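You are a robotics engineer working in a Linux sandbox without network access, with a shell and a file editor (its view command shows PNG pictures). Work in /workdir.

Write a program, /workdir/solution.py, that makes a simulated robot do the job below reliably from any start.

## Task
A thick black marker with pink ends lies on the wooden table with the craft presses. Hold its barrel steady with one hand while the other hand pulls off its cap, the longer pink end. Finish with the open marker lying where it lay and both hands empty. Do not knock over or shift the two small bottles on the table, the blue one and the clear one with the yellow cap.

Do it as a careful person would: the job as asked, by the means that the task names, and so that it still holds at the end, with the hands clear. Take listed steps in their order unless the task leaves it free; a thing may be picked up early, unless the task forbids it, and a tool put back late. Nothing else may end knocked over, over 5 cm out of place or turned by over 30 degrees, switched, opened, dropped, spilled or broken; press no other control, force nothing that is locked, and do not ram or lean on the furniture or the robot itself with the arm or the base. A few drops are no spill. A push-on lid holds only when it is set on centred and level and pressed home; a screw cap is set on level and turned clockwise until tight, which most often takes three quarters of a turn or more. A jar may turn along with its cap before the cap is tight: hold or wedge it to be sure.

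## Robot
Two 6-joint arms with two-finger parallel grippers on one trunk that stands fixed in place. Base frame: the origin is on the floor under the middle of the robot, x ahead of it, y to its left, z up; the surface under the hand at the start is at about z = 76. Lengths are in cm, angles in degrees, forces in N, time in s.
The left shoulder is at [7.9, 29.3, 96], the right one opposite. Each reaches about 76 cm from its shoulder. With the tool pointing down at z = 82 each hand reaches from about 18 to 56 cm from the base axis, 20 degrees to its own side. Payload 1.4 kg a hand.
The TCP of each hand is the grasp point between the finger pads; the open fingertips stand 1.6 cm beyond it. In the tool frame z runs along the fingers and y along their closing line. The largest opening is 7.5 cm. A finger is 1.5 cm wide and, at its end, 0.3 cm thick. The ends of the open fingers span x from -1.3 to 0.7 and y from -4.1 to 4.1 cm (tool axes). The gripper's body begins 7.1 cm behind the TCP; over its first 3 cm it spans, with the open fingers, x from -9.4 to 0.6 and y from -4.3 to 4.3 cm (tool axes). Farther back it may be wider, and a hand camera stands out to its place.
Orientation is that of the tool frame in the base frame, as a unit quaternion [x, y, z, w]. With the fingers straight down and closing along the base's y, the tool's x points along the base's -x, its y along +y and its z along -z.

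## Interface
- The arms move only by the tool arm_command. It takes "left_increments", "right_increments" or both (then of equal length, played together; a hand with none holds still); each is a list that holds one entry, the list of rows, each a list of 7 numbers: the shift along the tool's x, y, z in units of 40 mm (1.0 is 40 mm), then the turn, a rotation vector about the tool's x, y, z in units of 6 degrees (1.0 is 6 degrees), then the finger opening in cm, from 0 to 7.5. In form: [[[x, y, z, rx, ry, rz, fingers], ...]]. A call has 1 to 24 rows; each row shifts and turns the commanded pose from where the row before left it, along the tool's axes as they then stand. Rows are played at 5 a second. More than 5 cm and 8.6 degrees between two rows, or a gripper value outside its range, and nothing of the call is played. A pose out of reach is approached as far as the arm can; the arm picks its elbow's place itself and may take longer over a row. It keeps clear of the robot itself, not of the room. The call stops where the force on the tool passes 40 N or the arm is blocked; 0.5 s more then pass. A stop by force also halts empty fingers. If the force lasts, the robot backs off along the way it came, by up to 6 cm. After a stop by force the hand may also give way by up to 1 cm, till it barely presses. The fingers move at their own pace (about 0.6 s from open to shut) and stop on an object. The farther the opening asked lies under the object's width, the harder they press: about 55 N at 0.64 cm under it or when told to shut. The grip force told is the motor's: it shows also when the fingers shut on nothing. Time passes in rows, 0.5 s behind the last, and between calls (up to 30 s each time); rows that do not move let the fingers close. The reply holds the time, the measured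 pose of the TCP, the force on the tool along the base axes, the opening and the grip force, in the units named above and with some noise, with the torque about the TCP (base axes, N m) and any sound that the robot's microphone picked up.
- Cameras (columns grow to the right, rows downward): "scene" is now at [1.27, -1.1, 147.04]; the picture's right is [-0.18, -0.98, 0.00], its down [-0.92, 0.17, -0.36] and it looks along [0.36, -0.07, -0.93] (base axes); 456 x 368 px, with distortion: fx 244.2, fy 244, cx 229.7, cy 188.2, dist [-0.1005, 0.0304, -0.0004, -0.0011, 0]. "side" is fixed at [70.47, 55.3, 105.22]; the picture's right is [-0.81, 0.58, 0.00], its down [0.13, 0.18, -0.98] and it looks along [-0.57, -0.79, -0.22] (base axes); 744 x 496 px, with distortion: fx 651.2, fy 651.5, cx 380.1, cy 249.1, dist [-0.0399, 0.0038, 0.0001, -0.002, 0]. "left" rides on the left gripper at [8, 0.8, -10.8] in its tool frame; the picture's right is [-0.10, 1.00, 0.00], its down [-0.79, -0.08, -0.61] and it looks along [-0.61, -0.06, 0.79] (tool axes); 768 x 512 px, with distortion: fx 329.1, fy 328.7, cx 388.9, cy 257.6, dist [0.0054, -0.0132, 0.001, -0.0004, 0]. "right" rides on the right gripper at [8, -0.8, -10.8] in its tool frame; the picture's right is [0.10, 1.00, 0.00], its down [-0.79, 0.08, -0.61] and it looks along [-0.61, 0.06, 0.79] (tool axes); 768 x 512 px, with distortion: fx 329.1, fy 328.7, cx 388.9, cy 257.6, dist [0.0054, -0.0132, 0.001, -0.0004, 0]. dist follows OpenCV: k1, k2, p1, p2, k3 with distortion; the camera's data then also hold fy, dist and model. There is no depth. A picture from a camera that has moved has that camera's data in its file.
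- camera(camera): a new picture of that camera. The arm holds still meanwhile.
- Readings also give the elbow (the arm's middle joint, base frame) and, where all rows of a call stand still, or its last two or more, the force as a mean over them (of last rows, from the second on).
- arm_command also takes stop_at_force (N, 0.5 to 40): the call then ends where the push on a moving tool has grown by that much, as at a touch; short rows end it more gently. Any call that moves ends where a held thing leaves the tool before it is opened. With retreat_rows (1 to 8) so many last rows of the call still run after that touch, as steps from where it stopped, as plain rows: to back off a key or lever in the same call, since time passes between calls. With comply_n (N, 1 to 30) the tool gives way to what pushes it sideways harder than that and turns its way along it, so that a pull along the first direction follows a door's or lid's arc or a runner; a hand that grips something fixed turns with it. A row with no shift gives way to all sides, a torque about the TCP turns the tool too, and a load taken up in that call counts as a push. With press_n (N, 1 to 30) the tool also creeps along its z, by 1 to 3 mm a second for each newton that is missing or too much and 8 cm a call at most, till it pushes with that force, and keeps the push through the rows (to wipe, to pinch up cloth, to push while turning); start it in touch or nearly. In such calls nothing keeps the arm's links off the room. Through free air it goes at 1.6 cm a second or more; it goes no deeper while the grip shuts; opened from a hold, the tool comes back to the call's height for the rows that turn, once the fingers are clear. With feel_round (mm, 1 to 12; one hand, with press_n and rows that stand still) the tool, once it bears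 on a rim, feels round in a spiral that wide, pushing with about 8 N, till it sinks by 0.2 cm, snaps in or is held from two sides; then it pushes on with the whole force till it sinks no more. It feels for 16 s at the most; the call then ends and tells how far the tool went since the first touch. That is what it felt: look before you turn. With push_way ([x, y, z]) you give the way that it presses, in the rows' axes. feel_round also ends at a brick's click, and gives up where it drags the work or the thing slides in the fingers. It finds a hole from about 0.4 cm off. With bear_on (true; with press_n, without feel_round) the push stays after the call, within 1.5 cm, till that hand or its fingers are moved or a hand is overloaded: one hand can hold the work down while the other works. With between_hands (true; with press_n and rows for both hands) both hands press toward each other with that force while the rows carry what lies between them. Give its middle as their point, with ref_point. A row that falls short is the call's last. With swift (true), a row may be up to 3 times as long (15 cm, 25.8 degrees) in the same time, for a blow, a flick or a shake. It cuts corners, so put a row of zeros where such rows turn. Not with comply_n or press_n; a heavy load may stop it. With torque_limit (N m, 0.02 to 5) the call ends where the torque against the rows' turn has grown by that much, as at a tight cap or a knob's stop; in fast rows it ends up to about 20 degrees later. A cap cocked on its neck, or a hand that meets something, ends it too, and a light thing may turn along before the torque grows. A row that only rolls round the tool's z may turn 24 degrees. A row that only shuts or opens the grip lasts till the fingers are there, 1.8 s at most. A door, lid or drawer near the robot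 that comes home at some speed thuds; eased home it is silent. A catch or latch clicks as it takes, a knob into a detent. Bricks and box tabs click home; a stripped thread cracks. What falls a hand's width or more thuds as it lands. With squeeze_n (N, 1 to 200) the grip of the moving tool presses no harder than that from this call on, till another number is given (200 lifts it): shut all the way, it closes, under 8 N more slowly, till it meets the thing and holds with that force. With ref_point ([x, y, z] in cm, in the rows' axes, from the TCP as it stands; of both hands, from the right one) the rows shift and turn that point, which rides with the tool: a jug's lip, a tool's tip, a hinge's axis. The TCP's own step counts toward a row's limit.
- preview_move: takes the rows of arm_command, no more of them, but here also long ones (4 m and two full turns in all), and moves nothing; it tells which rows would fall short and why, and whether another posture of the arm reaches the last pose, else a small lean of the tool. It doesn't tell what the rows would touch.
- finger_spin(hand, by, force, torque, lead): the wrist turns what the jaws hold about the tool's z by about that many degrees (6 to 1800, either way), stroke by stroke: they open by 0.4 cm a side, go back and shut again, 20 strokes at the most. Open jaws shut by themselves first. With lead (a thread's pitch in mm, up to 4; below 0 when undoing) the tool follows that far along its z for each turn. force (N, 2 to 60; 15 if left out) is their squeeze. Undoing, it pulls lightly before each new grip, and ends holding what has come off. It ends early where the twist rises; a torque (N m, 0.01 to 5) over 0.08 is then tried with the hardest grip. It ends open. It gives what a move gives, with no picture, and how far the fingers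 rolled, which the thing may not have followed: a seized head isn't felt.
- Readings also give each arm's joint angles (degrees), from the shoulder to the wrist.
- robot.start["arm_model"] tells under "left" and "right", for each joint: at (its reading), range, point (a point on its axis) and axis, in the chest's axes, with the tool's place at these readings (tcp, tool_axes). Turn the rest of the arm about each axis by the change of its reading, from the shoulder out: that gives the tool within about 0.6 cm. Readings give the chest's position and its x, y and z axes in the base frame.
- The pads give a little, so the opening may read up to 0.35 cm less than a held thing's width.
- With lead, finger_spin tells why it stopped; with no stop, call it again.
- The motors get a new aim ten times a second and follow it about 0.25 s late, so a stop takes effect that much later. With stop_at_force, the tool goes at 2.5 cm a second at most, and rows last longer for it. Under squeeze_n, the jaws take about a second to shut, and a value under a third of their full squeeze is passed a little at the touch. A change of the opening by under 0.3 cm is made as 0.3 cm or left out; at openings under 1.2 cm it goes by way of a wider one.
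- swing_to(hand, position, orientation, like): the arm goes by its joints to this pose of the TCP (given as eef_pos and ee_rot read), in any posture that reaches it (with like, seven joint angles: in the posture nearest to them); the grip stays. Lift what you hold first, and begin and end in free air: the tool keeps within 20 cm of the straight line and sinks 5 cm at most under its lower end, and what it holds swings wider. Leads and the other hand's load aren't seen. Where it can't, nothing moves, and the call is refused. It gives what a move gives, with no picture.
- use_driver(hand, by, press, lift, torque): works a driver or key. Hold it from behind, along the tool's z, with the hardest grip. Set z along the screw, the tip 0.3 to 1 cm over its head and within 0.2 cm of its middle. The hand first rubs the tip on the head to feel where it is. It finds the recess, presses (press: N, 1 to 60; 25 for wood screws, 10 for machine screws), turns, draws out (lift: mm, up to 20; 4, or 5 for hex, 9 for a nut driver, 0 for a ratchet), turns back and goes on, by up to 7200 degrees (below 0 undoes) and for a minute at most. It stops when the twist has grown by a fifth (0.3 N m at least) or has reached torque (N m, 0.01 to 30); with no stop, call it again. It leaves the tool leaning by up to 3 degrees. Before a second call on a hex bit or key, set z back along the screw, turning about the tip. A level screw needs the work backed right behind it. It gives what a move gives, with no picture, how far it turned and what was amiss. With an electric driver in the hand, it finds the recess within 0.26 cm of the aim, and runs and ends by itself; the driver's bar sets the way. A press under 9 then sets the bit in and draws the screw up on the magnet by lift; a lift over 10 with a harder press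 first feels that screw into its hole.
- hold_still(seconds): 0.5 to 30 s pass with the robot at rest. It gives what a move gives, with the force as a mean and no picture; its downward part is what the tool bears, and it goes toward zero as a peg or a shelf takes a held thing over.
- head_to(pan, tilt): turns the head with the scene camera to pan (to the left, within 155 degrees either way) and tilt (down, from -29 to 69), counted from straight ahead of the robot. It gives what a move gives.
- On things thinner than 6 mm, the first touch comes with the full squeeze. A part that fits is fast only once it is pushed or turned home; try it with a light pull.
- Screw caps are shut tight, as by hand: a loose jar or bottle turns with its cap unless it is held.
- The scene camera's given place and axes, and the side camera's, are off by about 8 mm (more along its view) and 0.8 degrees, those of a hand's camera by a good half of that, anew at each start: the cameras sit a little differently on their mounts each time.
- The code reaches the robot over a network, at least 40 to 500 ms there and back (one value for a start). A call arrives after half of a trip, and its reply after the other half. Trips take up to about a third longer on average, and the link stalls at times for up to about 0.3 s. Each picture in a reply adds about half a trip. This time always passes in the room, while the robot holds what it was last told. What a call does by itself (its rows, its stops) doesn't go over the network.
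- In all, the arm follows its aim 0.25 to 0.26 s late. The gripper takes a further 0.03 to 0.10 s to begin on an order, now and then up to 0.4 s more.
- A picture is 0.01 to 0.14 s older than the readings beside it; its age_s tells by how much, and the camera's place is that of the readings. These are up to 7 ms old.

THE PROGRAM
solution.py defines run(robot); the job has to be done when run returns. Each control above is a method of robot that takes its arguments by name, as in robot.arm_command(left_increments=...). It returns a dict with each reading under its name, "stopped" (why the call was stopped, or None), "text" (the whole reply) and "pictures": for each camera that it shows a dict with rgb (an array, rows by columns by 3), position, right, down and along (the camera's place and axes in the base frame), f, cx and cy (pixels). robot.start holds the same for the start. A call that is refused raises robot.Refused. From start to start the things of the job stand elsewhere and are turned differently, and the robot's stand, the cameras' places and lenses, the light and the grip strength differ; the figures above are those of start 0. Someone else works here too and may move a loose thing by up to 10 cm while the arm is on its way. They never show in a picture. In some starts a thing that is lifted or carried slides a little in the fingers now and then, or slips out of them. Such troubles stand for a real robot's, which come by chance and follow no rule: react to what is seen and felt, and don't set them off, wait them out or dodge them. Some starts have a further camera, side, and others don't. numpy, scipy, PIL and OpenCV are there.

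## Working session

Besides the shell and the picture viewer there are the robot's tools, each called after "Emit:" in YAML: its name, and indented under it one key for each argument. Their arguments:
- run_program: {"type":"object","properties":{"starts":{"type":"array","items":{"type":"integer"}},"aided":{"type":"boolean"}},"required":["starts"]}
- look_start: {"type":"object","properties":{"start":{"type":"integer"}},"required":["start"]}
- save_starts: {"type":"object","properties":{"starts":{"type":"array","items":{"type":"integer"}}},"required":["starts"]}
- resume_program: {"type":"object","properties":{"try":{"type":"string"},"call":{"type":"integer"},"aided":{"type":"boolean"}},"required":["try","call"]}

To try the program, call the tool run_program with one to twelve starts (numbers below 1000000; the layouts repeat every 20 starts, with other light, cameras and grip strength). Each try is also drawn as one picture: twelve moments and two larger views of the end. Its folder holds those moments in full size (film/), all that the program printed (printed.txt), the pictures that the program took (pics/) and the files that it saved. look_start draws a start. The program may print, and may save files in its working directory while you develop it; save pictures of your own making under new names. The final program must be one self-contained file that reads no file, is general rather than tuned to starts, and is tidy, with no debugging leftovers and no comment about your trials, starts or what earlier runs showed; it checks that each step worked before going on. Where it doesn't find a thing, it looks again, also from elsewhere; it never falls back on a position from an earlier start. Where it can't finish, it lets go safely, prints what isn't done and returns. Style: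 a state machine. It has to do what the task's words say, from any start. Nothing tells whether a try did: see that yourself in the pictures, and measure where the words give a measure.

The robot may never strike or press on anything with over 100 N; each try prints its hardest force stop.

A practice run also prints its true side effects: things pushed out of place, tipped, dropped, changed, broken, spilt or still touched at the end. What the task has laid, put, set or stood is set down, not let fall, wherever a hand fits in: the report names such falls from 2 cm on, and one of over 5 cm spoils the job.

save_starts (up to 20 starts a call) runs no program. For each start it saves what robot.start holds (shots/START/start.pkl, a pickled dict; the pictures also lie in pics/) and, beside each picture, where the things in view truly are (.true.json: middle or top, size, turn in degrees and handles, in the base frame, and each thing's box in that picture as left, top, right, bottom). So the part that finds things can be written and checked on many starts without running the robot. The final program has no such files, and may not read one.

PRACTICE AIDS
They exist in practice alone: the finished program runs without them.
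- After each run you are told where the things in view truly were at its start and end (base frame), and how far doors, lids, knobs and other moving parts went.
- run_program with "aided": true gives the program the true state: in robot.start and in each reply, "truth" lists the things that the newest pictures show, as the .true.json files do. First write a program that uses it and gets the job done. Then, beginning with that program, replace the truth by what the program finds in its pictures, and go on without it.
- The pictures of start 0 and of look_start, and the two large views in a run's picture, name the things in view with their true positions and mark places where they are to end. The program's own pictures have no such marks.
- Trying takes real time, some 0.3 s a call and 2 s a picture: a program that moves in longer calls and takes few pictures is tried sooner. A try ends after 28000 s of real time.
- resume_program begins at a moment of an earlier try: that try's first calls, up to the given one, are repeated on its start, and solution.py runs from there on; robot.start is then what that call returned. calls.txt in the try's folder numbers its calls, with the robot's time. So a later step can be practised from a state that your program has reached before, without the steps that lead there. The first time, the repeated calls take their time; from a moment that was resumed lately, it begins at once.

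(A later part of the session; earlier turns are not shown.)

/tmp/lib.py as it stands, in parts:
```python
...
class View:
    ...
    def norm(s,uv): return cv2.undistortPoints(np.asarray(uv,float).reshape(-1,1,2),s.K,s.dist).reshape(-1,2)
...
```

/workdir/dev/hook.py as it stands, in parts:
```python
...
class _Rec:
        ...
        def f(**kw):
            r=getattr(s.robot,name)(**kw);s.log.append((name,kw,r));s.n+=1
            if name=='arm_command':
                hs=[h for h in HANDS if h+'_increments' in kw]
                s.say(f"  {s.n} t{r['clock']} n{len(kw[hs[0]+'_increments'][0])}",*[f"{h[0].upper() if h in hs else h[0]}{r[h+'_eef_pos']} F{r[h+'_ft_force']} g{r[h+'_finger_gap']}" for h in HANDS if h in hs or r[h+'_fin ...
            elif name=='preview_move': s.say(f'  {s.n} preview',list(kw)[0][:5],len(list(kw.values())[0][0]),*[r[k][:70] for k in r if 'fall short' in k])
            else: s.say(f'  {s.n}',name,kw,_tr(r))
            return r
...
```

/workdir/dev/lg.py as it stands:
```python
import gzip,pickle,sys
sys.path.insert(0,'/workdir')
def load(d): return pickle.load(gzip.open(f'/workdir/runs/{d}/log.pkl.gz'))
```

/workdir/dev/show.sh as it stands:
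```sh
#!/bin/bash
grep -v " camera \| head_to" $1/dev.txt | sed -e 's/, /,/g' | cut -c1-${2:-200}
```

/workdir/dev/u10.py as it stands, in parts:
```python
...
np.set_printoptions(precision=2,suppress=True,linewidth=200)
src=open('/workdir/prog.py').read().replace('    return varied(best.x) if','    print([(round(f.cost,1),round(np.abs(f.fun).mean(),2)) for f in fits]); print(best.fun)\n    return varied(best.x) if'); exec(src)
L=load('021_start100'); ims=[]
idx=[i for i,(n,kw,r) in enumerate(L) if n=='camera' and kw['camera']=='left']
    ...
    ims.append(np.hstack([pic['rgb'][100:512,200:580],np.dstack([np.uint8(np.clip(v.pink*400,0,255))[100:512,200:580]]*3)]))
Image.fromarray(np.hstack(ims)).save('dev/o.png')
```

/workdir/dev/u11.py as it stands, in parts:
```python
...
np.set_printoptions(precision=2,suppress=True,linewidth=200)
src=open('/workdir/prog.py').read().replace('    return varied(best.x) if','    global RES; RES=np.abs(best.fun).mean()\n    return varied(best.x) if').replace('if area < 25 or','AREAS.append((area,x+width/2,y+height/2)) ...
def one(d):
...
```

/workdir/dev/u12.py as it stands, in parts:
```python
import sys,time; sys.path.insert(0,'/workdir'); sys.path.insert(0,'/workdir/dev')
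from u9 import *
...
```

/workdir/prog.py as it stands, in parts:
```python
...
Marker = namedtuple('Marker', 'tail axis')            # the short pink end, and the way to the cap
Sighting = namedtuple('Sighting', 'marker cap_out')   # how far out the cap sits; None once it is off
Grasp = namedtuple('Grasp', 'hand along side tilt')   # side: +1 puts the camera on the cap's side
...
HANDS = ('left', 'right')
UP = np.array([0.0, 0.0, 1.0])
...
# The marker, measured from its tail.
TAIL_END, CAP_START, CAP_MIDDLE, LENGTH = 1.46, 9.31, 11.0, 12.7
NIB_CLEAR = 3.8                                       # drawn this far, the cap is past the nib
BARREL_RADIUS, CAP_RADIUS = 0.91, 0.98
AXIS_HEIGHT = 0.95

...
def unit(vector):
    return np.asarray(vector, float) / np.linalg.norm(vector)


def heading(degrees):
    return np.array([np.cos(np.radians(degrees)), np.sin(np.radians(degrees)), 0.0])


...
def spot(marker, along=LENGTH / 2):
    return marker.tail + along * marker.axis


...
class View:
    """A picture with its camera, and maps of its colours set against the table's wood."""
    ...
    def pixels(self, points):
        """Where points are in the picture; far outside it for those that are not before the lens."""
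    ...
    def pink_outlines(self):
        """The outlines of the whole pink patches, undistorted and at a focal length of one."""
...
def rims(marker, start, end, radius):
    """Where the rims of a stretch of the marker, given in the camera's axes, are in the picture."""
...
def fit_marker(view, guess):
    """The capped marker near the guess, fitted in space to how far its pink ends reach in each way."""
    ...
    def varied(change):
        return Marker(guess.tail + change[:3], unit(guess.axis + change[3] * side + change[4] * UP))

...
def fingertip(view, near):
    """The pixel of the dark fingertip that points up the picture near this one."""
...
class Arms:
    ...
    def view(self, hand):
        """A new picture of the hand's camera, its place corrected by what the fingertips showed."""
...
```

```bash
cd /workdir; sed -n 300,590p prog.py
```

```text
def rims(marker, start, end, radius):
    """Where the rims of a stretch of the marker, given in the camera's axes, are in the picture."""
    first = unit(np.cross(marker.axis, [0.9, 0.3, 0.2]))
    angles = np.linspace(0, 2 * np.pi, 64, endpoint=False)[:, None]
    ring = radius * (np.cos(angles) * first + np.sin(angles) * np.cross(marker.axis, first))
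    points = np.vstack([spot(marker, start) + ring, spot(marker, end) + ring])
    return points[:, :2] / points[:, 2:]


def fit_marker(view, guess):
    """The capped marker near the guess, fitted in space to how far its pink ends reach in each way."""
    side = unit(np.cross(UP, guess.axis))

    def varied(change):
        return Marker(guess.tail + change[:3], unit(guess.axis + change[3] * side + change[4] * UP))

    def seen(marker):
        return Marker((marker.tail - view.position) @ view.axes, marker.axis @ view.axes)

    stretches = (0, TAIL_END, BARREL_RADIUS), (CAP_START, LENGTH, CAP_RADIUS)
    ends = [rims(seen(guess), *stretch).mean(axis=0) for stretch in stretches]
    ways = np.array([heading(degrees)[:2] for degrees in range(0, 360, 10)])
    onward = ways @ unit(ends[1] - ends[0])
    camera_along = (view.position - guess.tail) @ guess.axis
    # The barrel hides the inner side of an end that lies beyond it.
    free_ways = (ways[(onward < -0.2) | (camera_along < TAIL_END)],
                 ways[(onward > 0.2) | (camera_along > CAP_START)])

    def misfit(change, *outlines):
        marker = seen(varied(change))
        errors = [(outline @ free.T).max(axis=0) - (rims(marker, *stretch) @ free.T).max(axis=0)
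                  for outline, stretch, free in zip(outlines, stretches, free_ways)]
        return np.concatenate(errors) * view.focal - 0.3           # blur widens a patch a little

    def unlikeness(pair):
        tail_off, cap_off = (outline.mean(axis=0) - end for outline, end in zip(pair, ends))
        return 2 * np.linalg.norm(tail_off - cap_off) + np.linalg.norm(tail_off)

    fits = [least_squares(misfit, np.zeros(5), args=pair, loss='soft_l1', f_scale=0.5,
                          x_scale=[1, 1, 1, 0.1, 0.1], max_nfev=40)
            for pair in sorted(permutations(view.pink_outlines(), 2), key=unlikeness)[:4]]
    best = min(fits, key=lambda fit: fit.cost, default=None)
    return varied(best.x) if best is not None and np.abs(best.fun).mean() < 0.7 else None


def fingertip(view, near):
    """The pixel of the dark fingertip that points up the picture near this one."""
    u, v = np.round(near).astype(int)
    red = cv2.GaussianBlur(view.rgb[v - 40:v + 60, u - 45:u + 46, 0], (0, 0), 0.8)
    level = 0.6 * np.percentile(red, 8) + 0.4 * np.percentile(red[:60], 60)
    labels = cv2.connectedComponents(np.uint8(cv2.resize(red, None, fx=4, fy=4) < level))[1]
    bottom = labels[-1][labels[-1] > 0]
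    if not len(bottom):
        return None
    finger = labels == np.bincount(bottom).argmax()
    top = finger.any(axis=1).argmax()
    if top == 0 or top + 64 >= len(finger) or finger[top + 32].sum() > 68:
        return None
    return np.array([(np.flatnonzero(finger[top + 12]).mean() + 0.5) / 4 + u - 45.5, top / 4 + v - 40.5])


def mount_error(view, pose, gap):
    """How far a hand's camera sits from its given place, in tool axes, judged by the fingertips."""
    tips = pose.point + np.array([[0.6, sign * (gap / 2 + 0.19), 1.6] for sign in (-1, 1)]) @ pose.axes.T
    found = [fingertip(view, pixel) for pixel in view.pixels(tips)]
    if any(pixel is None for pixel in found):
        return None
    fit = least_squares(lambda error: (view.pixels(tips - pose.axes @ error) - found).ravel(),
                        np.zeros(3))
    return fit.x if np.linalg.norm(fit.x) < 1.8 and np.abs(fit.fun).max() < 1.5 else None


# ---------------------------------------------------------------- arms

class Chain:
    """The joints of one arm."""

    def __init__(self, start, hand):
        model = start['arm_model'][hand]
        chest, axes = np.array(start['chest position']), np.array(start['chest axes'])
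        self.rest = np.array(model['at'])[JOINTS]
        self.limits = np.array(model['range'])[JOINTS]
        self.points = chest + np.array(model['point'])[JOINTS] @ axes
        self.axes = [unit(axis) for axis in np.array(model['axis'])[JOINTS] @ axes]
        self.tool = Pose(chest + np.array(model['tcp']) @ axes,
                         Rotation.from_matrix((np.array(model['tool_axes']) @ axes).T).as_matrix())

    def forward(self, angles):
        """The tool's pose at these joint angles, and the joints' points and axes."""
        turn, shift, points, axes = np.eye(3), np.zeros(3), [], []
        for point, axis, angle in zip(self.points, self.axes, np.radians(angles - self.rest)):
            points.append(turn @ point + shift)
            axes.append(turn @ axis)
            own = Rotation.from_rotvec(angle * axis).as_matrix()
            shift = shift + turn @ (point - own @ point)
            turn = turn @ own
        tool = Pose(turn @ self.tool.point + shift, turn @ self.tool.axes)
        return tool, np.array(points), np.array(axes)

    def aim_for(self, angles, force):
        """The pose to command so that the soft joints, held at these angles, exert this force."""
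        pose, points, axes = self.forward(angles)
        torques = np.cross(axes, (pose.point - points) / 100) @ force
        return self.forward(angles + np.degrees(torques / STIFFNESS))[0]

    def angles_for(self, goal):
        """The joint angles that bring the tool to this pose, or as near as they can."""
        def miss(angles):
            pose = self.forward(angles)[0]
            turn = Rotation.from_matrix(pose.axes @ goal.axes.T).as_rotvec()
            return np.r_[pose.point - goal.point, 20 * turn]

        low, high = self.limits.T
        first = np.clip(self.rest, low + 1, high - 1)
        return least_squares(miss, first, bounds=(low, high), max_nfev=30).x


class Arms:
    """Moves the hands, reads them and takes their pictures."""

    def __init__(self, robot):
        self.robot = robot
        self.reading = robot.start
        self.chains = {hand: Chain(robot.start, hand) for hand in HANDS}
        self.opening = {hand: WIDE for hand in HANDS}
        self.aims = {}                                # commanded poses of hands that bear on something
        self.mount_errors = {hand: [] for hand in HANDS}

    def pose(self, hand):
        return Pose(np.array(self.reading[hand + '_eef_pos'], float),
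                    Rotation.from_quat(self.reading[hand + '_ee_rot']).as_matrix())

    def angles(self, hand):
        return np.array(self.reading[hand + '_joint angles'])[JOINTS]

    def gap(self, hand):
        return self.reading[hand + '_finger_gap']

    def holds(self, hand):
        return self.opening[hand] == SHUT and HELD[0] < self.gap(hand) < HELD[1]

    def view(self, hand):
        """A new picture of the hand's camera, its place corrected by what the fingertips showed."""
        view = View(self.robot.camera(camera=hand)['pictures'][hand])
        pose, errors = self.pose(hand), self.mount_errors[hand]
        error = mount_error(view, pose, self.gap(hand))
        if error is not None:
            errors.append(error)
        if errors:
            view.position += pose.axes @ np.median(errors, axis=0)
        return view

    def reachable(self, hand, poses):
        """How many of these poses, taken in turn from here, the robot says the hand can reach."""
        rows = rows_along([self.aims.get(hand, self.pose(hand))] + poses, self.opening[hand])
        preview = self.robot.preview_move(**{hand + '_increments': [rows]})
        short = preview.get(f'{hand} hand would fall short')
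        return int(re.search(r'\d+', short)[0]) - 1 if short else len(poses)

    def manages(self, hand, poses):
        """Whether the hand can go through these poses, rise from the last one and return to its park."""
        poses = poses + [at_height(poses[-1], PARKS[hand].point[2] + 3), PARKS[hand]]
        return self.reachable(hand, poses) == len(poses)

    def play(self, paths, bearing=False):
        """Leads the hands along equally long lists of poses. Gives the reason if they stop early."""
        count = max(map(len, paths.values())) - 1
        for first in range(0, count, 24):
            self.reading = self.robot.arm_command(**{
                hand + '_increments': [rows_along(path[first:first + 25], self.opening[hand])]
                for hand, path in paths.items()})
            if self.reading['stopped']:
                self.aims.clear()                     # a stop takes all commands back to the readings
                return self.reading['stopped']
            short = re.search(r'\w+ hand out of reach.*?row (\d+).*', self.reading['text'])
            if bearing:
                last = first + int(short[1]) if short else min(first + 24, count)
                self.aims.update({hand: path[last] for hand, path in paths.items()})
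            if short:
                return short[0]
        return None

    def move(self, *stations, step=2.5, turn=6.0, bearing=False):
        """Takes hands straight from station to station; a station gives a pose for each of them.

        A free hand starts from where it is read. One that is left bearing on something stays behind
        its command, so that its next move starts from that command.
        """
        paths = {hand: [self.aims.pop(hand, self.pose(hand))] for hand in stations[0]}
        for station in stations:
            count = max(steps_needed(paths[hand][-1], station[hand], step, turn) for hand in paths)
            for hand, path in paths.items():
                path += between(path[-1], station[hand], count)
        trouble = self.play(paths, bearing)
        if trouble:
            raise Setback(f'a move ended early: {trouble}')

    def set_fingers(self, hands, opening):
        self.opening.update({hand: opening for hand in hands})
        self.play({hand: [self.pose(hand)] * 4 for hand in hands})

    def touch_down(self, hand, pose):
        """Lowers the hand till it lags behind its command, then eases off. Gives where it rests."""
        for depth in (1.0, 1.8, 2.6):
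            aim = shifted(pose, -depth * UP)
            self.move({hand: aim}, step=0.4, bearing=True)
            if self.pose(hand).point[2] > aim.point[2] + 0.7:
                rest = at_height(pose, self.pose(hand).point[2])
                self.move({hand: rest}, step=0.4)
                return rest
        raise Setback(f'the {hand} hand did not find the table')

    def let_go(self, hands):
        """Opens a little first, so that a round thing comes to rest between the fingers."""
        self.set_fingers(hands, 2.6)
        self.set_fingers(hands, READY)

    def park(self):
        """Lifts both hands clear of everything and takes them aside, out of the head camera's view."""
        lifts = {hand: max(PARKS[hand].point[2] - self.pose(hand).point[2], 0) for hand in HANDS}
        if max(lifts.values()) > 1:
            self.move({hand: shifted(self.pose(hand), lifts[hand] * UP) for hand in HANDS}, step=1.5)
        self.opening = {hand: WIDE for hand in HANDS}
        self.move(PARKS, step=3.0)


# ---------------------------------------------------------------- the job

class State(Enum):
    CALIBRATE = auto()
    SURVEY = auto()
    DECIDE = auto()
    CARRY = auto()
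    REACH = auto()
    GRIP = auto()
    PULL = auto()
    SET_DOWN = auto()
    RECOVER = auto()
    END = auto()


class Job:
    """Each state's method does its step, checks it and names the next state."""

    def __init__(self, robot):
        self.robot = robot
        self.arms = Arms(robot)
        self.marker, self.cap_out, self.bottles = None, 0.0, {}    # as last surveyed
        self.watched = set(BOTTLES)                   # the bottles that have not yet seemed moved
        self.home = None                              # where the marker lay when first touched
        self.seat = 0.0                               # how far out the cap seems to sit while it is shut
        self.touched = self.pulled = False
        self.carry_plan = None                        # grasp and goal
        self.cap_shift = None                         # from the cap's seat to where it is laid
        self.sighted = {}                             # the marker in each hand's own readings
        self.gripped = {}                             # each hand's pose when it closed
        self.planned_pull = FIRM_PULL                 # the tug for which there must be room
        self.setbacks = self.plans = 0
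        self.trouble = None

    def run(self):
        steps = {State.CALIBRATE: self.calibrate, State.SURVEY: self.survey, State.DECIDE: self.decide,
                 State.CARRY: self.carry, State.REACH: self.reach, State.GRIP: self.grip,
                 State.PULL: self.pull, State.SET_DOWN: self.set_down, State.RECOVER: self.recover}
        state = State.CALIBRATE
        while state is not State.END:
            try:
                state = steps[state]()
            except (Setback, self.robot.Refused) as setback:
                print(f'{state.name}: {setback}')
                self.trouble = setback
                self.setbacks += 1
                state = State.RECOVER if self.setbacks <= MAX_SETBACKS + 2 else State.END
        self.report()

    def report(self):
        if self.trouble is None:
            print('Done: the cap is off and the open marker lies where it lay.')
        elif self.cap_out is not None:
            print(f'Not done: the cap was not seen to be off ({self.trouble}).')
        else:
            print(f'Not done: the open marker was not seen back in its place ({self.trouble}).')

    # -- looking and planning

    def calibrate(self):
        """Lets each hand's camera see its fingertips against the table, from two places."""
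        for hand in HANDS:
            self.arms.view(hand)
        self.arms.park()
        for hand in HANDS:
```

```bash
cd /workdir; cat > dev/u13.py <<'E'
import sys; sys.path.insert(0,'/workdir'); sys.path.insert(0,'/workdir/dev')
from lg import *
import numpy as np, cv2
from PIL import Image
np.set_printoptions(precision=2,suppress=True,linewidth=200)
src=open('/workdir/prog.py').read().replace('    return varied(best.x) if','    print([(round(f.cost,1),round(np.abs(f.fun).mean(),2)) for f in fits]); print(best.fun)\n    return varied(best.x) if'); exec(src)
L=load('023_start70'); ims=[]
idx=[i for i,(n,kw,r) in enumerate(L) if n=='camera' and kw['camera']=='right' and i>66]
for i in idx[:2]:
    pic=L[i][2]['pictures']['right']; v=View(pic); print(i,len(v.pink_outlines()))
    m=fit_marker(v,Marker(np.array([28.93,4.52-6,76.95]),heading(89.5)))
    ims.append(np.hstack([pic['rgb'],np.dstack([np.uint8(np.clip(v.pink*400,0,255))]*3)]))
Image.fromarray(np.vstack(ims)).save('dev/o.png')
E
python dev/u13.py
```

```text
68 18
[(np.float64(45.3), np.float64(2.13)), (np.float64(61.4), np.float64(2.74)), (np.float64(39.1), np.float64(1.89)), (np.float64(77.5), np.float64(3.4))]
[ 2.36  3.61  4.43  4.31  3.96  3.41  2.63  1.64  0.48 -0.69 -2.06 -3.37 -4.73 -4.88 -3.55 -1.96 -0.46  0.93  2.2   3.35  3.91  3.7   3.29  2.75  2.08  1.22  0.17 -1.09 -1.21 -1.03 -0.96 -1.02 -1.17
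 -1.42 -0.58  0.95 -2.06 -1.63 -1.18 -0.73 -0.28  0.16  0.51  0.85  0.94  0.78  0.4  -0.14 -0.75 -1.4  -2.15 -2.82]
78 16
[(np.float64(55.1), np.float64(2.52)), (np.float64(64.9), np.float64(2.9)), (np.float64(77.1), np.float64(3.36)), (np.float64(44.4), np.float64(2.1))]
[ 0.6   1.46  2.12  2.5   2.51  2.07  1.14 -0.22 -1.92 -3.8  -5.1  -5.53 -5.74 -4.81 -3.15 -2.15 -1.13 -0.16  0.72  1.58  2.23  2.61  2.6   2.19  1.32 -0.02 -1.71 -3.6  -4.23 -4.12 -3.98 -3.72 -3.48
 -2.4  -1.34 -0.32  0.28  0.62  0.68  0.42 -0.16 -0.77 -1.38 -1.89 -1.11  0.23  1.8   3.39  3.27  1.42 -0.58 -2.67]
```

View /workdir/dev/o.png

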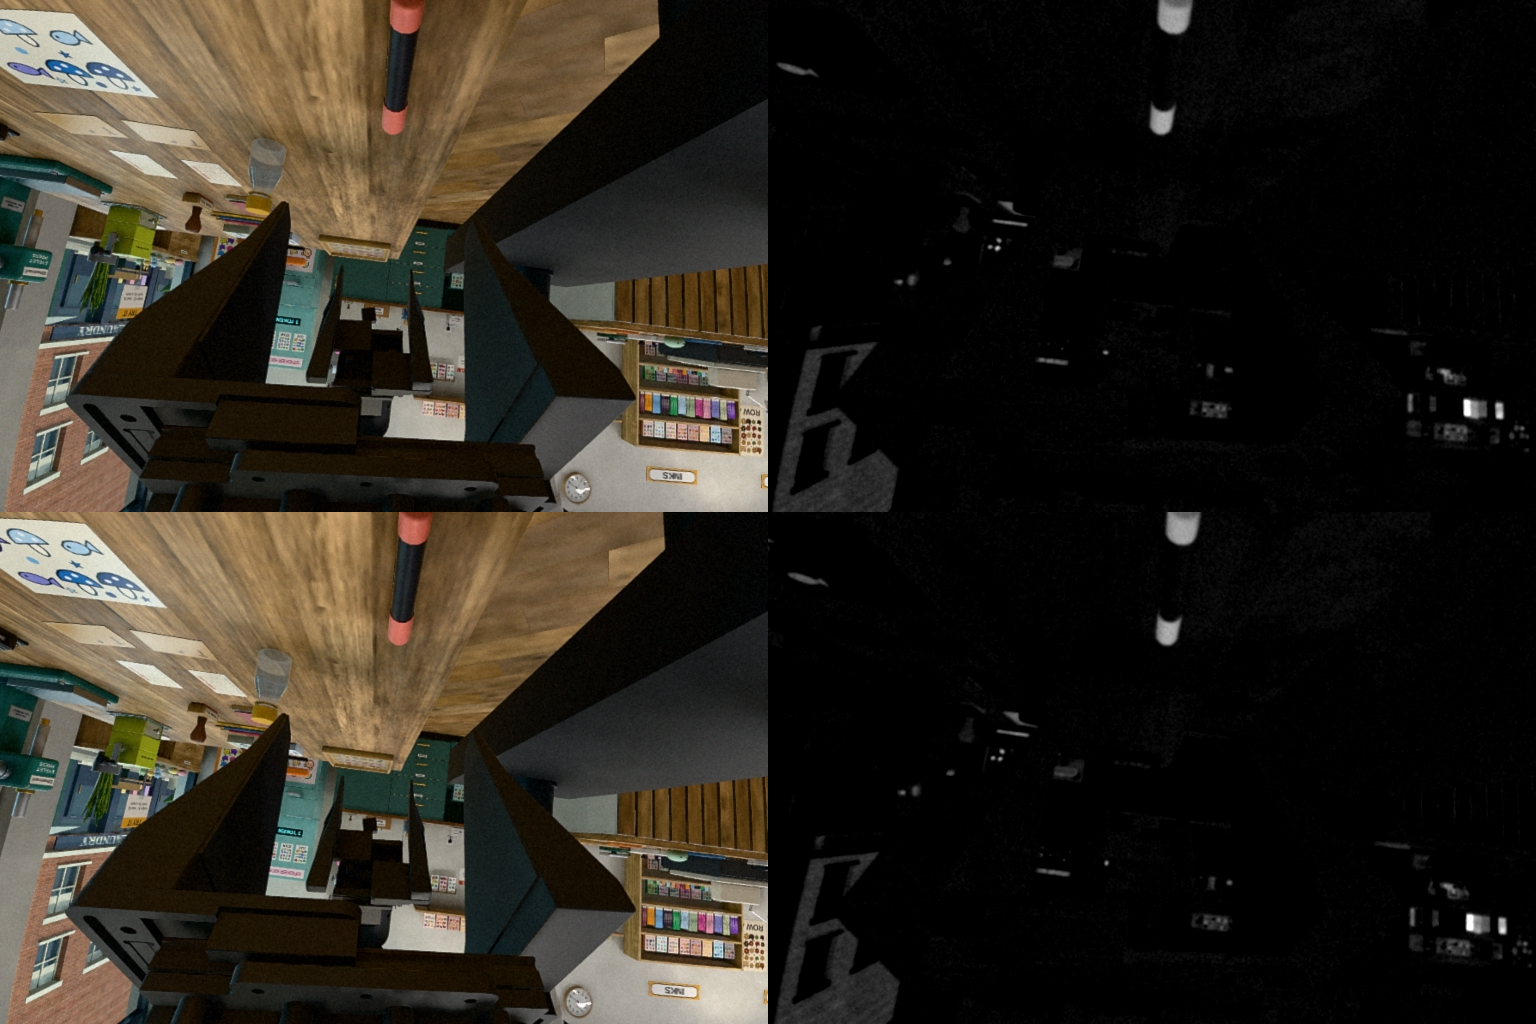

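```bash
cd /workdir; cat dev/lg.py; cat dev/u11.py; ls runs | tr '\n' ' '; dev/show.sh runs/023_start66 170 | grep -n -B12 -A3 "no longer" | cut -c1-200
```

```text
import gzip,pickle,sys
sys.path.insert(0,'/workdir')
def load(d): return pickle.load(gzip.open(f'/workdir/runs/{d}/log.pkl.gz'))
import sys,glob,os,re; sys.path.insert(0,'/workdir'); sys.path.insert(0,'/workdir/dev')
from lg import *
import numpy as np
from multiprocessing import Pool
np.set_printoptions(precision=2,suppress=True,linewidth=200)
src=open('/workdir/prog.py').read().replace('    return varied(best.x) if','    global RES; RES=np.abs(best.fun).mean()\n    return varied(best.x) if').replace('if area < 25 or','AREAS.append((area,x+width/2,y+height/2))\n            if area < 25 or'); AREAS=[]; exec(src)
def one(d):
    if not os.path.exists(d+'/log.pkl.gz'): return []
    L=load(os.path.basename(d)); st=None; out=[]
    for l in open(d+'/dev.txt'):
        w=l.split()
        if l[0]!=' ': st=w[0]; k=0
        elif w[0].isdigit(): i=int(w[0])
        elif w[0]=='sight' and st=='REACH' and 'None' not in l:
            c=np.array(eval(re.search(r'\[.*?\]',l)[0])); yaw=float(re.search(r'yaw (\S+)',l)[1]); ax=heading(90+yaw); g=Marker(c-6*ax,ax)
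            v=View(L[i][2]['pictures'][w[1]]); AREAS.clear(); fit_marker(v,g); A=np.array(AREAS)
            far=v.pixels(spot(g,0.7 if w[1]=='left' else 11)+0.5*UP); dd=np.hypot(*(A[:,1:]-far).T); a=A[(dd<25),0].max() if (dd<25).any() else 0
            out.append((k//2,w[1]=='left',RES,a)); k+=1
    return out
if __name__=='__main__':
    R=np.array(sum(Pool(6).map(one,sorted(sum([glob.glob('/workdir/runs/'+p) for p in sys.argv[1:]],[]))),[]))
    for s in range(3):
        for h in (0,1):
            r=R[(R[:,0]==s)&(R[:,1]==h)]; print(s,'LR'[1-h],len(r),'res',np.percentile(r[:,2],[50,90,100]),'far area',np.percentile(r[:,3],[0,10,50]))
002_start0 003_start0 004_start0 004_start3 004_start9 005_start3 006_start3 007_start3 008_start3 009_start1 009_start10 009_start2 009_start4 009_start5 009_start6 009_start7 009_start8 010_start0 010_start1 011_start21 011_start24 011_start26 011_start32 011_start33 011_start35 012_start42 012_start47 012_start49 012_start50 012_start51 012_start54 012_start56 012_start57 012_start58 012_start59 013_start60 013_start61 013_start63 013_start66 013_start70 013_start72 014_start3 015_start72 015_start81 015_start84 016_start42 016_start81 017_start42 017_start72 017_start81 018_start54 018_start57 018_start72 019_start42 019_start49 019_start57 020_start49 020_start57 021_start100 021_start101 021_start102 021_start103 021_start104 021_start105 021_start106 021_start107 021_start108 021_start109 021_start110 021_start111 022_start100 022_start103 022_start105 023_start105 023_start61 023_start66 023_start70 70-  62 preview left_ 7
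71-   State.REACH (Grasp(hand='left',along=6.5,side=1,tilt=15.0),array([33.  ,-0.35,76.95])) [-2.9   5.06  0.  ]
72-REACH
73-  63 t86.5 n20 L[33.47,13.61,91.6] F[1.1,1.6,2.8] g7.5 R[32.49,-12.14,91.26] F[0.2,-1.4,2.3] g7.5  art [31.9,-0.3,77.0]/178/89 cap[32.0,4.8,77.1]/178/89
74-  head 0.02 0.2
75-  sight right (array([31.94, 0.66,75.98]),'yaw 0.1 pitch 0.9','d 1.37 1.3')
76-  sight left (array([31.4 , 0.02,77.43]),'yaw -0.6 pitch 0.8','d 1.46 0.6')
77-  67 t90.4 n11 L[31.22,6.51,84.93] F[-1.1,1.8,2.6] g4.2 R[31.84,-3.85,83.32] F[-0.8,-0.9,2.9] g4.2  art [31.9,-0.3,77.0]/178/89 cap[32.0,4.8,77.1]/178/89
78-  sight right (array([32.02, 0.6 ,76.67]),'yaw -0.2 pitch 0.7','d 0.10 0.4')
79-  sight left (array([31.52, 0.52,76.98]),'yaw -0.7 pitch 1.5','d 0.51 0.2')
80-  70 t93.3 n8 L[31.57,6.15,80.49] F[0.5,1.2,1.9] g4.2 R[32.28,-2.82,80.35] F[-0.2,-2.1,2.9] g4.2  art [31.9,-0.3,77.0]/178/89 cap[32.0,4.8,77.1]/178/89
81-  sight left (array([ -60.47,-135.66,  60.51]),'yaw 21.3 pitch -9.1','d 164.44 22.1')
82:  !! Setback('the marker is no longer where it was')
83-RECOVER
84-SURVEY
85-  73 t96.8 n11 L[31.34,6.25,96.02] F[-0.3,0.2,-2.5] g4.2 R[32.04,-2.78,95.54] F[-0.5,-1.5,-3.7] g4.2  art [31.9,-0.3,77.0]/178/89 cap[32.0,4.8,77.1]/178/89
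```

```bash
cd /workdir; cat > dev/u13.py <<'E'
import sys; sys.path.insert(0,'/workdir'); sys.path.insert(0,'/workdir/dev')
from lg import *
import numpy as np, cv2
from PIL import Image
np.set_printoptions(precision=2,suppress=True,linewidth=200)
src=open('/workdir/prog.py').read().replace('    return varied(best.x) if','    print([(round(f.cost,1),round(np.abs(f.fun).mean(),2),f.x) for f in fits]); print(best.fun)\n    return varied(best.x) if'); exec(src)
L=load('023_start66'); ims=[]
for i,g in ((71,[32.02,0.6,76.67]),(72,[31.52,0.52,76.98])):
    h=L[i][1]['camera']; pic=L[i][2]['pictures'][h]; v=View(pic); print(i,h,len(v.pink_outlines()))
    m=fit_marker(v,Marker(np.array(g)-[0,6,0],heading(89.5)))
    ims.append(np.hstack([pic['rgb'],np.dstack([np.uint8(np.clip(v.pink*400,0,255))]*3)])[:,::1])
Image.fromarray(np.vstack(ims)).save('dev/o.png')
E
python dev/u13.py
cat > dev/u14.py <<'E'
# rows of the marker's near end at each look of REACH
import sys,glob,os,re; sys.path.insert(0,'/workdir'); sys.path.insert(0,'/workdir/dev')
from lg import *
import numpy as np
from multiprocessing import Pool
np.set_printoptions(precision=1,suppress=True,linewidth=200)
exec(open('/workdir/prog.py').read())
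def one(d):
    if not os.path.exists(d+'/log.pkl.gz'): return []
    L=load(os.path.basename(d)); st=None; out=[]
    for l in open(d+'/dev.txt'):
        w=l.split()
        if l[0]!=' ': st=w[0]; k=0
        elif w[0].isdigit():
            i=int(w[0])
            if w[1]=='camera' and 'scene' not in l: last=globals().setdefault('last',{}); last[L[i][1]['camera']]=i
        elif w[0]=='sight' and st=='REACH' and 'None' not in l:
            c=np.array(eval(re.search(r'\[.*?\]',l)[0])); yaw=float(re.search(r'yaw (\S+)',l)[1]); ax=heading(90+yaw); g=Marker(c-6*ax,ax)
            v=View(L[last[w[1]]][2]['pictures'][w[1]])
            p=v.pixels(np.array([spot(g,0)-0.9*UP,spot(g,12.7)-0.9*UP]))
            out.append((k//2,w[1]=='left',p[:,1].min(),p[:,1].max(),p[:,0].mean())); k+=1
    return out
if __name__=='__main__':
    R=np.array(sum(Pool(6).map(one,sorted(sum([glob.glob('/workdir/runs/'+p) for p in sys.argv[1:]],[]))),[]))
    for s in range(3):
        for h in (0,1):
            r=R[(R[:,0]==s)&(R[:,1]==h)]; print(s,'RL'[h],len(r),'near row',np.percentile(r[:,2],[0,5,50,95,100]),'far row',np.percentile(r[:,3],[0,50,100]),'col',np.percentile(r[:,4],[0,50,100]))
E
python dev/u14.py '01[2-9]*' '02[0-2]*'
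```

```text
71 right 10
[(np.float64(14.2), np.float64(0.78), array([-0.5 , -0.85,  0.07,  0.  ,  0.01])), (np.float64(44.3), np.float64(2.05), array([-1.3 , 14.66, -0.92, -2.22,  0.81])), (np.float64(59.8), np.float64(2.69), array([-0.93, -0.63, -0.2 , -0.75,  0.44])), (np.float64(47.5), np.float64(2.18), array([   -1.35,    15.44,    -1.06, -3060.53,  1178.5 ]))]
[ 1.16  1.02  0.34  0.15  0.05 -0.24 -0.57 -0.29 -0.5  -0.64  0.02 -0.11 -0.47 -0.06 -0.1  -0.05  0.41  0.48  0.43  1.94  2.16  1.7   1.23  0.51 -0.83 -2.49 -4.17 -5.16 -4.94 -2.52 -0.75  0.22  0.55
  0.3   0.59  1.   -0.31 -0.25 -0.19  0.02  0.21  0.09  0.01  0.2   0.15 -0.03  0.05  0.01 -0.25 -0.06 -0.1  -0.57]
72 left 15
[(np.float64(7.3), np.float64(0.51), array([ -89.79, -136.31,  -15.43,    0.4 ,   -0.17])), (np.float64(9.8), np.float64(0.65), array([-50.32, -56.74,  -6.32,  -1.25,   0.25])), (np.float64(148.3), np.float64(6.26), array([-27.58, -25.36,  26.27,   3.12, -11.72])), (np.float64(207.7), np.float64(8.59), array([-24.63, -14.77,  13.12,  -7.  , -60.35]))]
[ 0.78  0.69  0.55  0.42  0.19 -0.11 -0.4  -0.7  -1.01 -0.9  -0.04  0.72  1.42  2.18  2.95 -0.75 -0.66 -0.46 -0.29 -0.17 -0.08 -0.    0.01  0.09  0.14  0.5   0.53  0.35  0.18  0.05 -0.07 -0.15 -0.18
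 -0.15 -0.16 -0.16 -0.16 -0.21 -0.23 -0.21 -0.24 -0.18  0.33  1.23  1.59  1.26  0.93  0.53  0.08 -0.28 -0.5 ]
0 R 57 near row [ 22.3  23.8  55.9  83.1 104.5] far row [131.2 151.1 174.8] col [380.2 403.8 429.1]
0 L 51 near row [44.7 49.8 68.5 89.3 94.5] far row [142.1 156.7 172.2] col [360.3 375.6 401.1]
1 R 51 near row [34.2 40.  49.3 59.8 63.8] far row [172.5 182.  194.8] col [369.4 391.5 408.6]
1 L 51 near row [-7.6 54.6 73.3 86.  92.9] far row [163.1 189.2 205.3] col [378.2 387.3 404.7]
2 R 51 near row [106.6 108.4 114.5 122.  143.9] far row [214.7 223.1 237.9] col [379.5 393.  399.8]
2 L 50 near row [ 82.2 132.1 137.  140.6 142.9] far row [213.8 230.1 237.7] col [380.2 386.9 394.5]
```

View /workdir/dev/o.png

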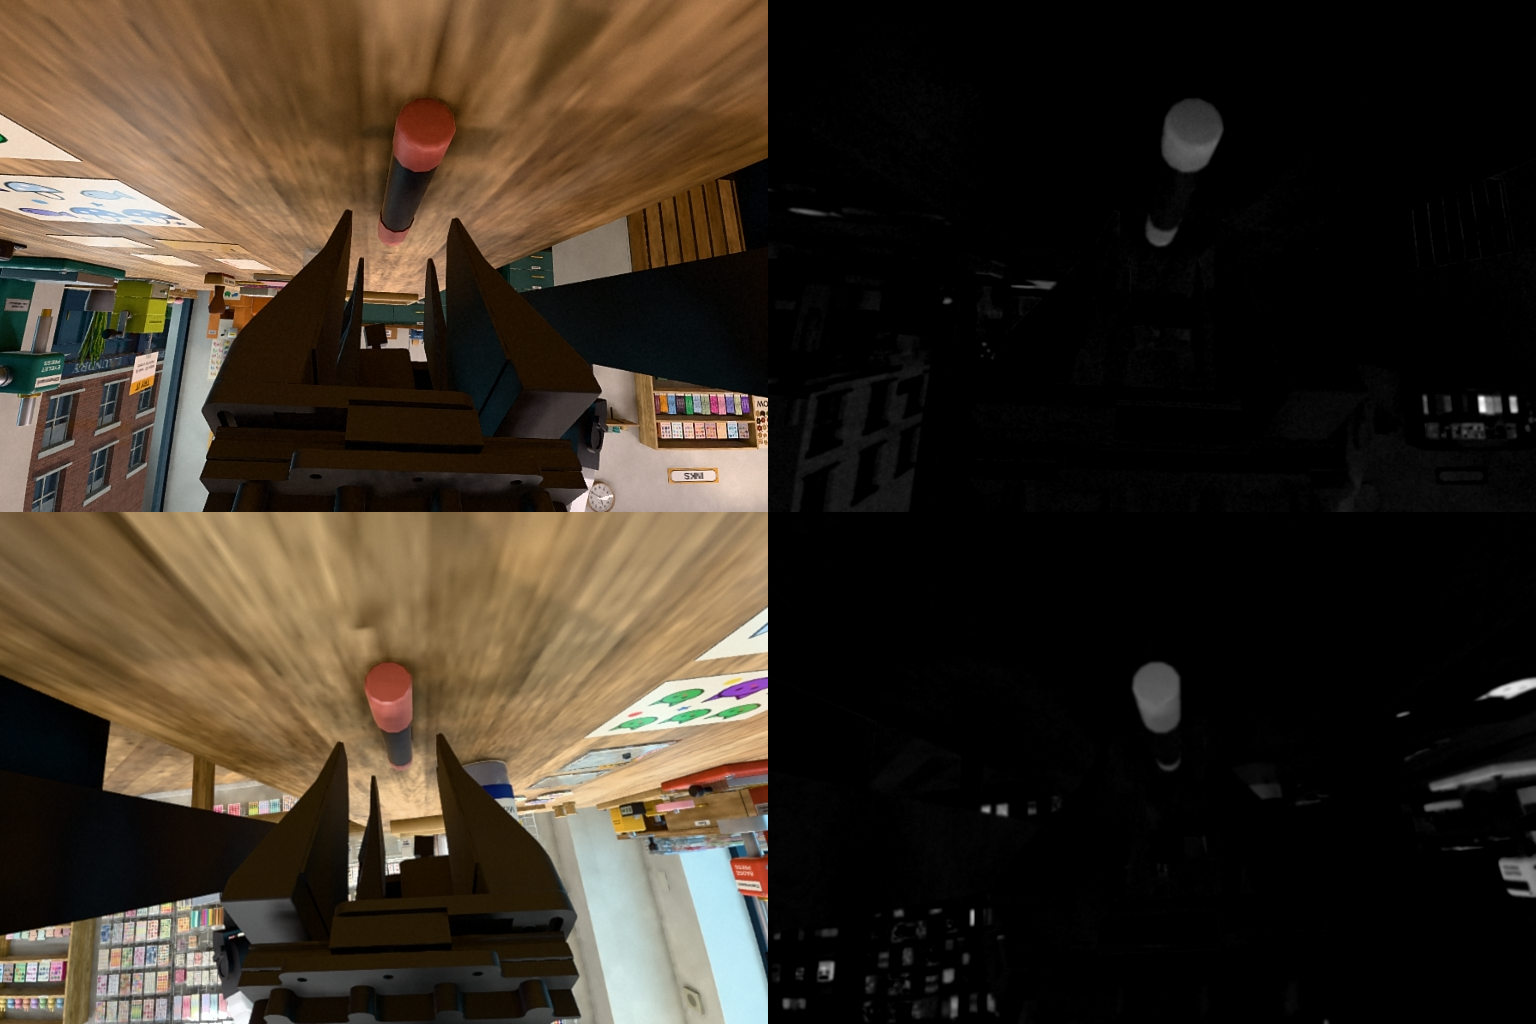

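```bash
cd /workdir; cp prog.py dev/prog_v7.py; python - <<'E'
s=open('prog.py').read()
a=s.index('def fit_marker(view, guess):'); b=s.index('def fingertip(view, near):')
new='''def fit_ends(view, guess, stretches):
    """The marker near the guess, fitted in space to how far these pink stretches reach in each way.

    Fitted to one stretch alone, it keeps the direction of the guess.
    """
    turns = np.array([unit(np.cross(UP, guess.axis)), UP])[:2 * len(stretches) - 2]

    def varied(change):
        return Marker(guess.tail + change[:3], unit(guess.axis + change[3:] @ turns))

    def seen(marker):
        return Marker((marker.tail - view.position) @ view.axes, marker.axis @ view.axes)

    middles = {stretch: rims(seen(guess), *stretch).mean(axis=0) for stretch in (TAIL, CAP)}
    ways = np.array([heading(degrees)[:2] for degrees in range(0, 360, 10)])
    onward = ways @ unit(middles[CAP] - middles[TAIL])
    camera_along = (view.position - guess.tail) @ guess.axis
    # The barrel hides the inner side of an end that lies beyond it.
    free = {TAIL: ways[(onward < -0.2) | (camera_along < TAIL.end)].T,
            CAP: ways[(onward > 0.2) | (camera_along > CAP.start)].T}

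    def misfit(change, *outlines):
        marker = seen(varied(change))
        errors = [(outline @ free[stretch]).max(0) - (rims(marker, *stretch) @ free[stretch]).max(0)
                  for outline, stretch in zip(outlines, stretches)]
        return np.concatenate(errors) * view.focal - 0.3           # blur widens a patch a little

    def unlikeness(outlines):
        offs = [outline.mean(axis=0) - middles[stretch] for outline, stretch in zip(outlines, stretches)]
        return 2 * np.linalg.norm(offs[0] - offs[-1]) + np.linalg.norm(offs[0])

    scales = np.r_[np.ones(3), np.full(len(turns), 0.1)]
    fits = [least_squares(misfit, 0 * scales, args=outlines, loss='soft_l1', f_scale=0.5,
                          x_scale=scales, max_nfev=40)
            for outlines in sorted(permutations(view.pink_outlines(), len(stretches)), key=unlikeness)[:4]]
    fits = [fit for fit in fits if np.linalg.norm(fit.x / scales ** 0.5) < 8]
    best = min(fits, key=lambda fit: fit.cost, default=None)
    return varied(best.x) if best is not None and np.abs(best.fun).mean() < 0.7 else None


def fit_marker(view, guess):
    """The capped marker near the guess: by both its ends, or by the near one if the far one is hidden."""
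    near = CAP if (view.position - spot(guess)) @ guess.axis > 0 else TAIL
    return fit_ends(view, guess, (TAIL, CAP)) or fit_ends(view, guess, (near,))


'''
s=s[:a]+new+s[b:]
s=s.replace('''TAIL_END, CAP_START, CAP_MIDDLE, LENGTH = 1.46, 9.31, 11.0, 12.7
NIB_CLEAR = 3.8                                       # drawn this far, the cap is past the nib
BARREL_RADIUS, CAP_RADIUS = 0.91, 0.98
''','''TAIL, CAP = Stretch(0.0, 1.46, 0.91), Stretch(9.31, 12.7, 0.98)   # the two pink ends
CAP_MIDDLE, LENGTH = (CAP.start + CAP.end) / 2, CAP.end
NIB_CLEAR = 3.8                                       # drawn this far, the cap is past the nib
''').replace("Sighting = namedtuple(","Stretch = namedtuple('Stretch', 'start end radius')   # a round part of the marker\nSighting = namedtuple(").replace('TAIL_END','TAIL.end').replace('BARREL_RADIUS','TAIL.radius')
open('prog.py','w').write(s)
E
grep -n "CAP_RADIUS\|CAP_START\|TAIL\.\|BARREL_RADIUS" prog.py dev/hook.py dev/tw_*.py
cat > dev/u15.py <<'E'
# whole fit against near-end fit at each look of REACH
import sys,glob,os,re; sys.path.insert(0,'/workdir'); sys.path.insert(0,'/workdir/dev')
from lg import *
import numpy as np
from multiprocessing import Pool
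np.set_printoptions(precision=2,suppress=True,linewidth=200)
src=open('/workdir/prog.py').read()
src=re.sub(r"    return varied\(best.x\) if best is not None.*","    return (varied(best.x),np.abs(best.fun).mean(),np.median(np.abs(best.fun)),sorted(np.abs(f.fun).mean() for f in fits)[1:2]) if best is not None else None",src); exec(src)
def one(d):
    if not os.path.exists(d+'/log.pkl.gz'): return []
    L=load(os.path.basename(d)); st=None; out=[]; G={}; K={}
    for l in open(d+'/dev.txt'):
        w=l.split()
        if l[0]!=' ':
            st=w[0]; K={'left':0,'right':0}
        elif w[0]=='marker' or (w[0]=='sight' and 'None' not in l):
            c=np.array([float(x) for x in re.search(r'\[(.*?)\]',l)[1].replace(',',' ').split()]); yaw=float(re.search(r'yaw (\S+)',l)[1]); ax=heading(90+yaw)
            if w[0]=='sight': ax=unit(ax+UP*float(re.search(r'pitch ([-\d.]+)',l)[1])/57.3)
            for h in (HANDS if w[0]=='marker' else [w[1]]): G['n'+h]=Marker(c-6*ax,ax)
        elif w[0].isdigit() and w[1]=='camera' and 'scene' not in l and st=='REACH':
            i=int(w[0]); h=L[i][1]['camera']; g=G['n'+h]; v=View(L[i][2]['pictures'][h])
            mt=[x for x in open(d+'/dev.txt') if x.startswith('mount')]
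            if mt:
                me=eval(mt[0][6:mt[0].index('TRAIL')].replace('array','np.array'))[h]
                v.position+=Rotation.from_quat(L[i][2][h+'_ee_rot']).as_matrix()@me if h+'_ee_rot' in L[i][2] else 0
            near=CAP if (v.position-spot(g))@g.axis>0 else TAIL; at=11.75 if near is CAP else 2.5
            a=fit_ends(v,g,(TAIL,CAP)); b=fit_ends(v,g,(near,)); nan=np.nan
            out.append(([K[h],near is CAP,a[1] if a else nan,a[2] if a else nan,b[1] if b else nan,b[2] if b else nan,*((spot(a[0],at)-spot(b[0],at)) if a and b else [nan]*3),np.linalg.norm(spot(a[0],at)-spot(g,at)) if a else nan,a[3][0] if a and a[3] else nan,b[3][0] if b and b[3] else nan],os.path.basename(d),i)); K[h]+=1
    return out
if __name__=='__main__':
    O=sum(Pool(6).map(one,sorted(sum([glob.glob('/workdir/runs/'+p) for p in sys.argv[1:]],[]))),[]); R=np.array([o[0] for o in O]); P=lambda x,q=[50,90,100]:np.nanpercentile(x,q) if np.isfinite(x).any() else None
    for s in range(3):
        for h in (0,1):
            r=R[(R[:,0]==s)&(R[:,1]==h)]; print(s,'tail cap'.split()[h],len(r),'none',np.isnan(r[:,2]).sum(),np.isnan(r[:,4]).sum(),'whole',P(r[:,2]),P(r[:,3]),'near',P(r[:,4]),P(r[:,5]),'\n    dx',P(abs(r[:,6])),'dy',P(abs(r[:,7])),'dz',P(abs(r[:,8])),'step',P(r[:,9]),'2nd',P(r[:,10],[0]),P(r[:,11],[0]))
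    for o in O:
        if not(o[0][2]<0.6 and o[0][4]<0.7): print(o[1],o[2],np.array(o[0],float))
E
python dev/u15.py '01[3-9]*' '02*' 2>&1 | tail -50
```

```text
prog.py:288:                marker = Marker(middle - TAIL.end / 2 * axis, axis)
prog.py:295:            tail_middle = spot(marker, TAIL.end / 2)
prog.py:297:            return Sighting(Marker(tail_middle - TAIL.end / 2 * axis, axis), out)
prog.py:328:    free = {TAIL: ways[(onward < -0.2) | (camera_along < TAIL.end)].T,
prog.py:717:        if room(swept_points(start, goal), self.bottles) < TAIL.radius + 0.3:
0 tail 59 none 7 1 whole [0.17 0.26 1.7 ] [0.14 0.22 1.22] near [0.21 0.64 1.75] [0.18 0.41 1.63] 
    dx [0.03 0.09 0.89] dy [0.02 0.05 2.66] dz [0.02 0.13 2.51] step [1.92 2.87 6.27] 2nd [1.7] [0.55]
0 cap 55 none 0 0 whole [0.15 0.24 0.84] [0.13 0.22 0.6 ] near [0.22 0.74 1.25] [0.19 0.7  1.25] 
    dx [0.02 0.04 0.32] dy [0.13 0.62 0.68] dz [0.11 0.56 0.67] step [1.89 2.62 2.84] 2nd None None
1 tail 45 none 0 0 whole [0.17 0.26 0.7 ] [0.14 0.21 0.44] near [0.19 0.29 0.95] [0.16 0.22 0.81] 
    dx [0.   0.01 0.02] dy [0.   0.01 0.02] dz [0.01 0.02 0.02] step [0.81 1.21 1.65] 2nd [2.03] None
1 cap 45 none 0 0 whole [0.15 0.21 0.25] [0.12 0.17 0.22] near [0.19 0.26 0.29] [0.16 0.23 0.28] 
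    dx [0.   0.01 0.01] dy [0.04 0.08 0.11] dz [0.03 0.08 0.1 ] step [0.82 1.32 1.61] 2nd [1.93] None
2 tail 45 none 0 0 whole [0.22 0.39 0.84] [0.18 0.27 0.39] near [0.23 0.46 1.16] [0.19 0.31 0.65] 
    dx [0.   0.   0.01] dy [0.01 0.02 0.02] dz [0.   0.   0.01] step [0.51 0.98 1.6 ] 2nd [1.71] None
2 cap 45 none 2 0 whole [0.22 0.3  0.37] [0.17 0.21 0.25] near [0.19 0.23 0.36] [0.15 0.19 0.21] 
    dx [0.   0.01 0.01] dy [0.02 0.06 0.07] dz [0.02 0.03 0.05] step [0.69 0.91 1.17] 2nd None None
013_start60 28 [0.   0.    nan  nan 1.75 1.63  nan  nan  nan  nan  nan  nan]
013_start61 58 [ 2.    0.    0.64  0.39  0.81  0.65 -0.01  0.02  0.    0.47  2.99   nan]
013_start66 27 [ 0.    0.    1.7   1.22  1.22  1.02  0.89 -2.66  2.51  4.92  1.7    nan]
013_start66 58 [ 2.    0.    0.69  0.33  0.91  0.48 -0.    0.01 -0.    0.78  2.6    nan]
013_start70 28 [ 0.  0. nan nan nan nan nan nan nan nan nan nan]
013_start72 34 [0.   1.   0.15 0.11 0.75 0.66 0.   0.63 0.53 2.47  nan  nan]
018_start72 39 [0.   1.   0.14 0.11 0.72 0.73 0.1  0.68 0.57 2.28  nan  nan]
019_start57 74 [ 0.    1.    0.83  0.6   1.17  1.11 -0.03 -0.59 -0.55  2.21   nan   nan]
019_start57 84 [ 0.    1.    0.78  0.47  1.19  1.03 -0.03 -0.66 -0.63  1.98   nan   nan]
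019_start57 94 [ 0.    1.    0.84  0.47  1.25  1.13 -0.03 -0.66 -0.62  1.95   nan   nan]
019_start57 104 [ 0.    1.    0.79  0.44  1.16  1.09 -0.04 -0.64 -0.6   2.08   nan   nan]
019_start57 114 [ 0.    1.    0.79  0.46  1.18  1.25 -0.03 -0.66 -0.62  2.06   nan   nan]
021_start100 219 [2.   1.    nan  nan 0.2  0.14  nan  nan  nan  nan  nan  nan]
023_start66 68 [ 1.    0.    0.7   0.44  0.95  0.81  0.01  0.01 -0.01  0.93  2.58   nan]
023_start66 71 [ 2.    0.    0.78  0.33  1.07  0.51  0.   -0.   -0.01  0.98  2.69   nan]
023_start66 72 [2.   1.    nan  nan 0.17 0.15  nan  nan  nan  nan  nan  nan]
023_start66 84 [ 1.    0.    0.66  0.32  0.89  0.64  0.01 -0.   -0.02  1.28  2.55   nan]
023_start66 87 [ 2.    0.    0.84  0.39  1.16  0.62  0.   -0.   -0.    0.84  2.52   nan]
023_start70 68 [0.   0.    nan  nan 0.63 0.24  nan  nan  nan  nan  nan  nan]
023_start70 78 [0.  0.  nan nan 0.7 0.4 nan nan nan nan nan nan]
023_start70 88 [0.   0.    nan  nan 0.67 0.43  nan  nan  nan  nan  nan  nan]
023_start70 98 [0.   0.    nan  nan 0.74 0.53  nan  nan  nan  nan  nan  nan]
023_start70 108 [0.   0.    nan  nan 0.62 0.34  nan  nan  nan  nan  nan  nan]
```

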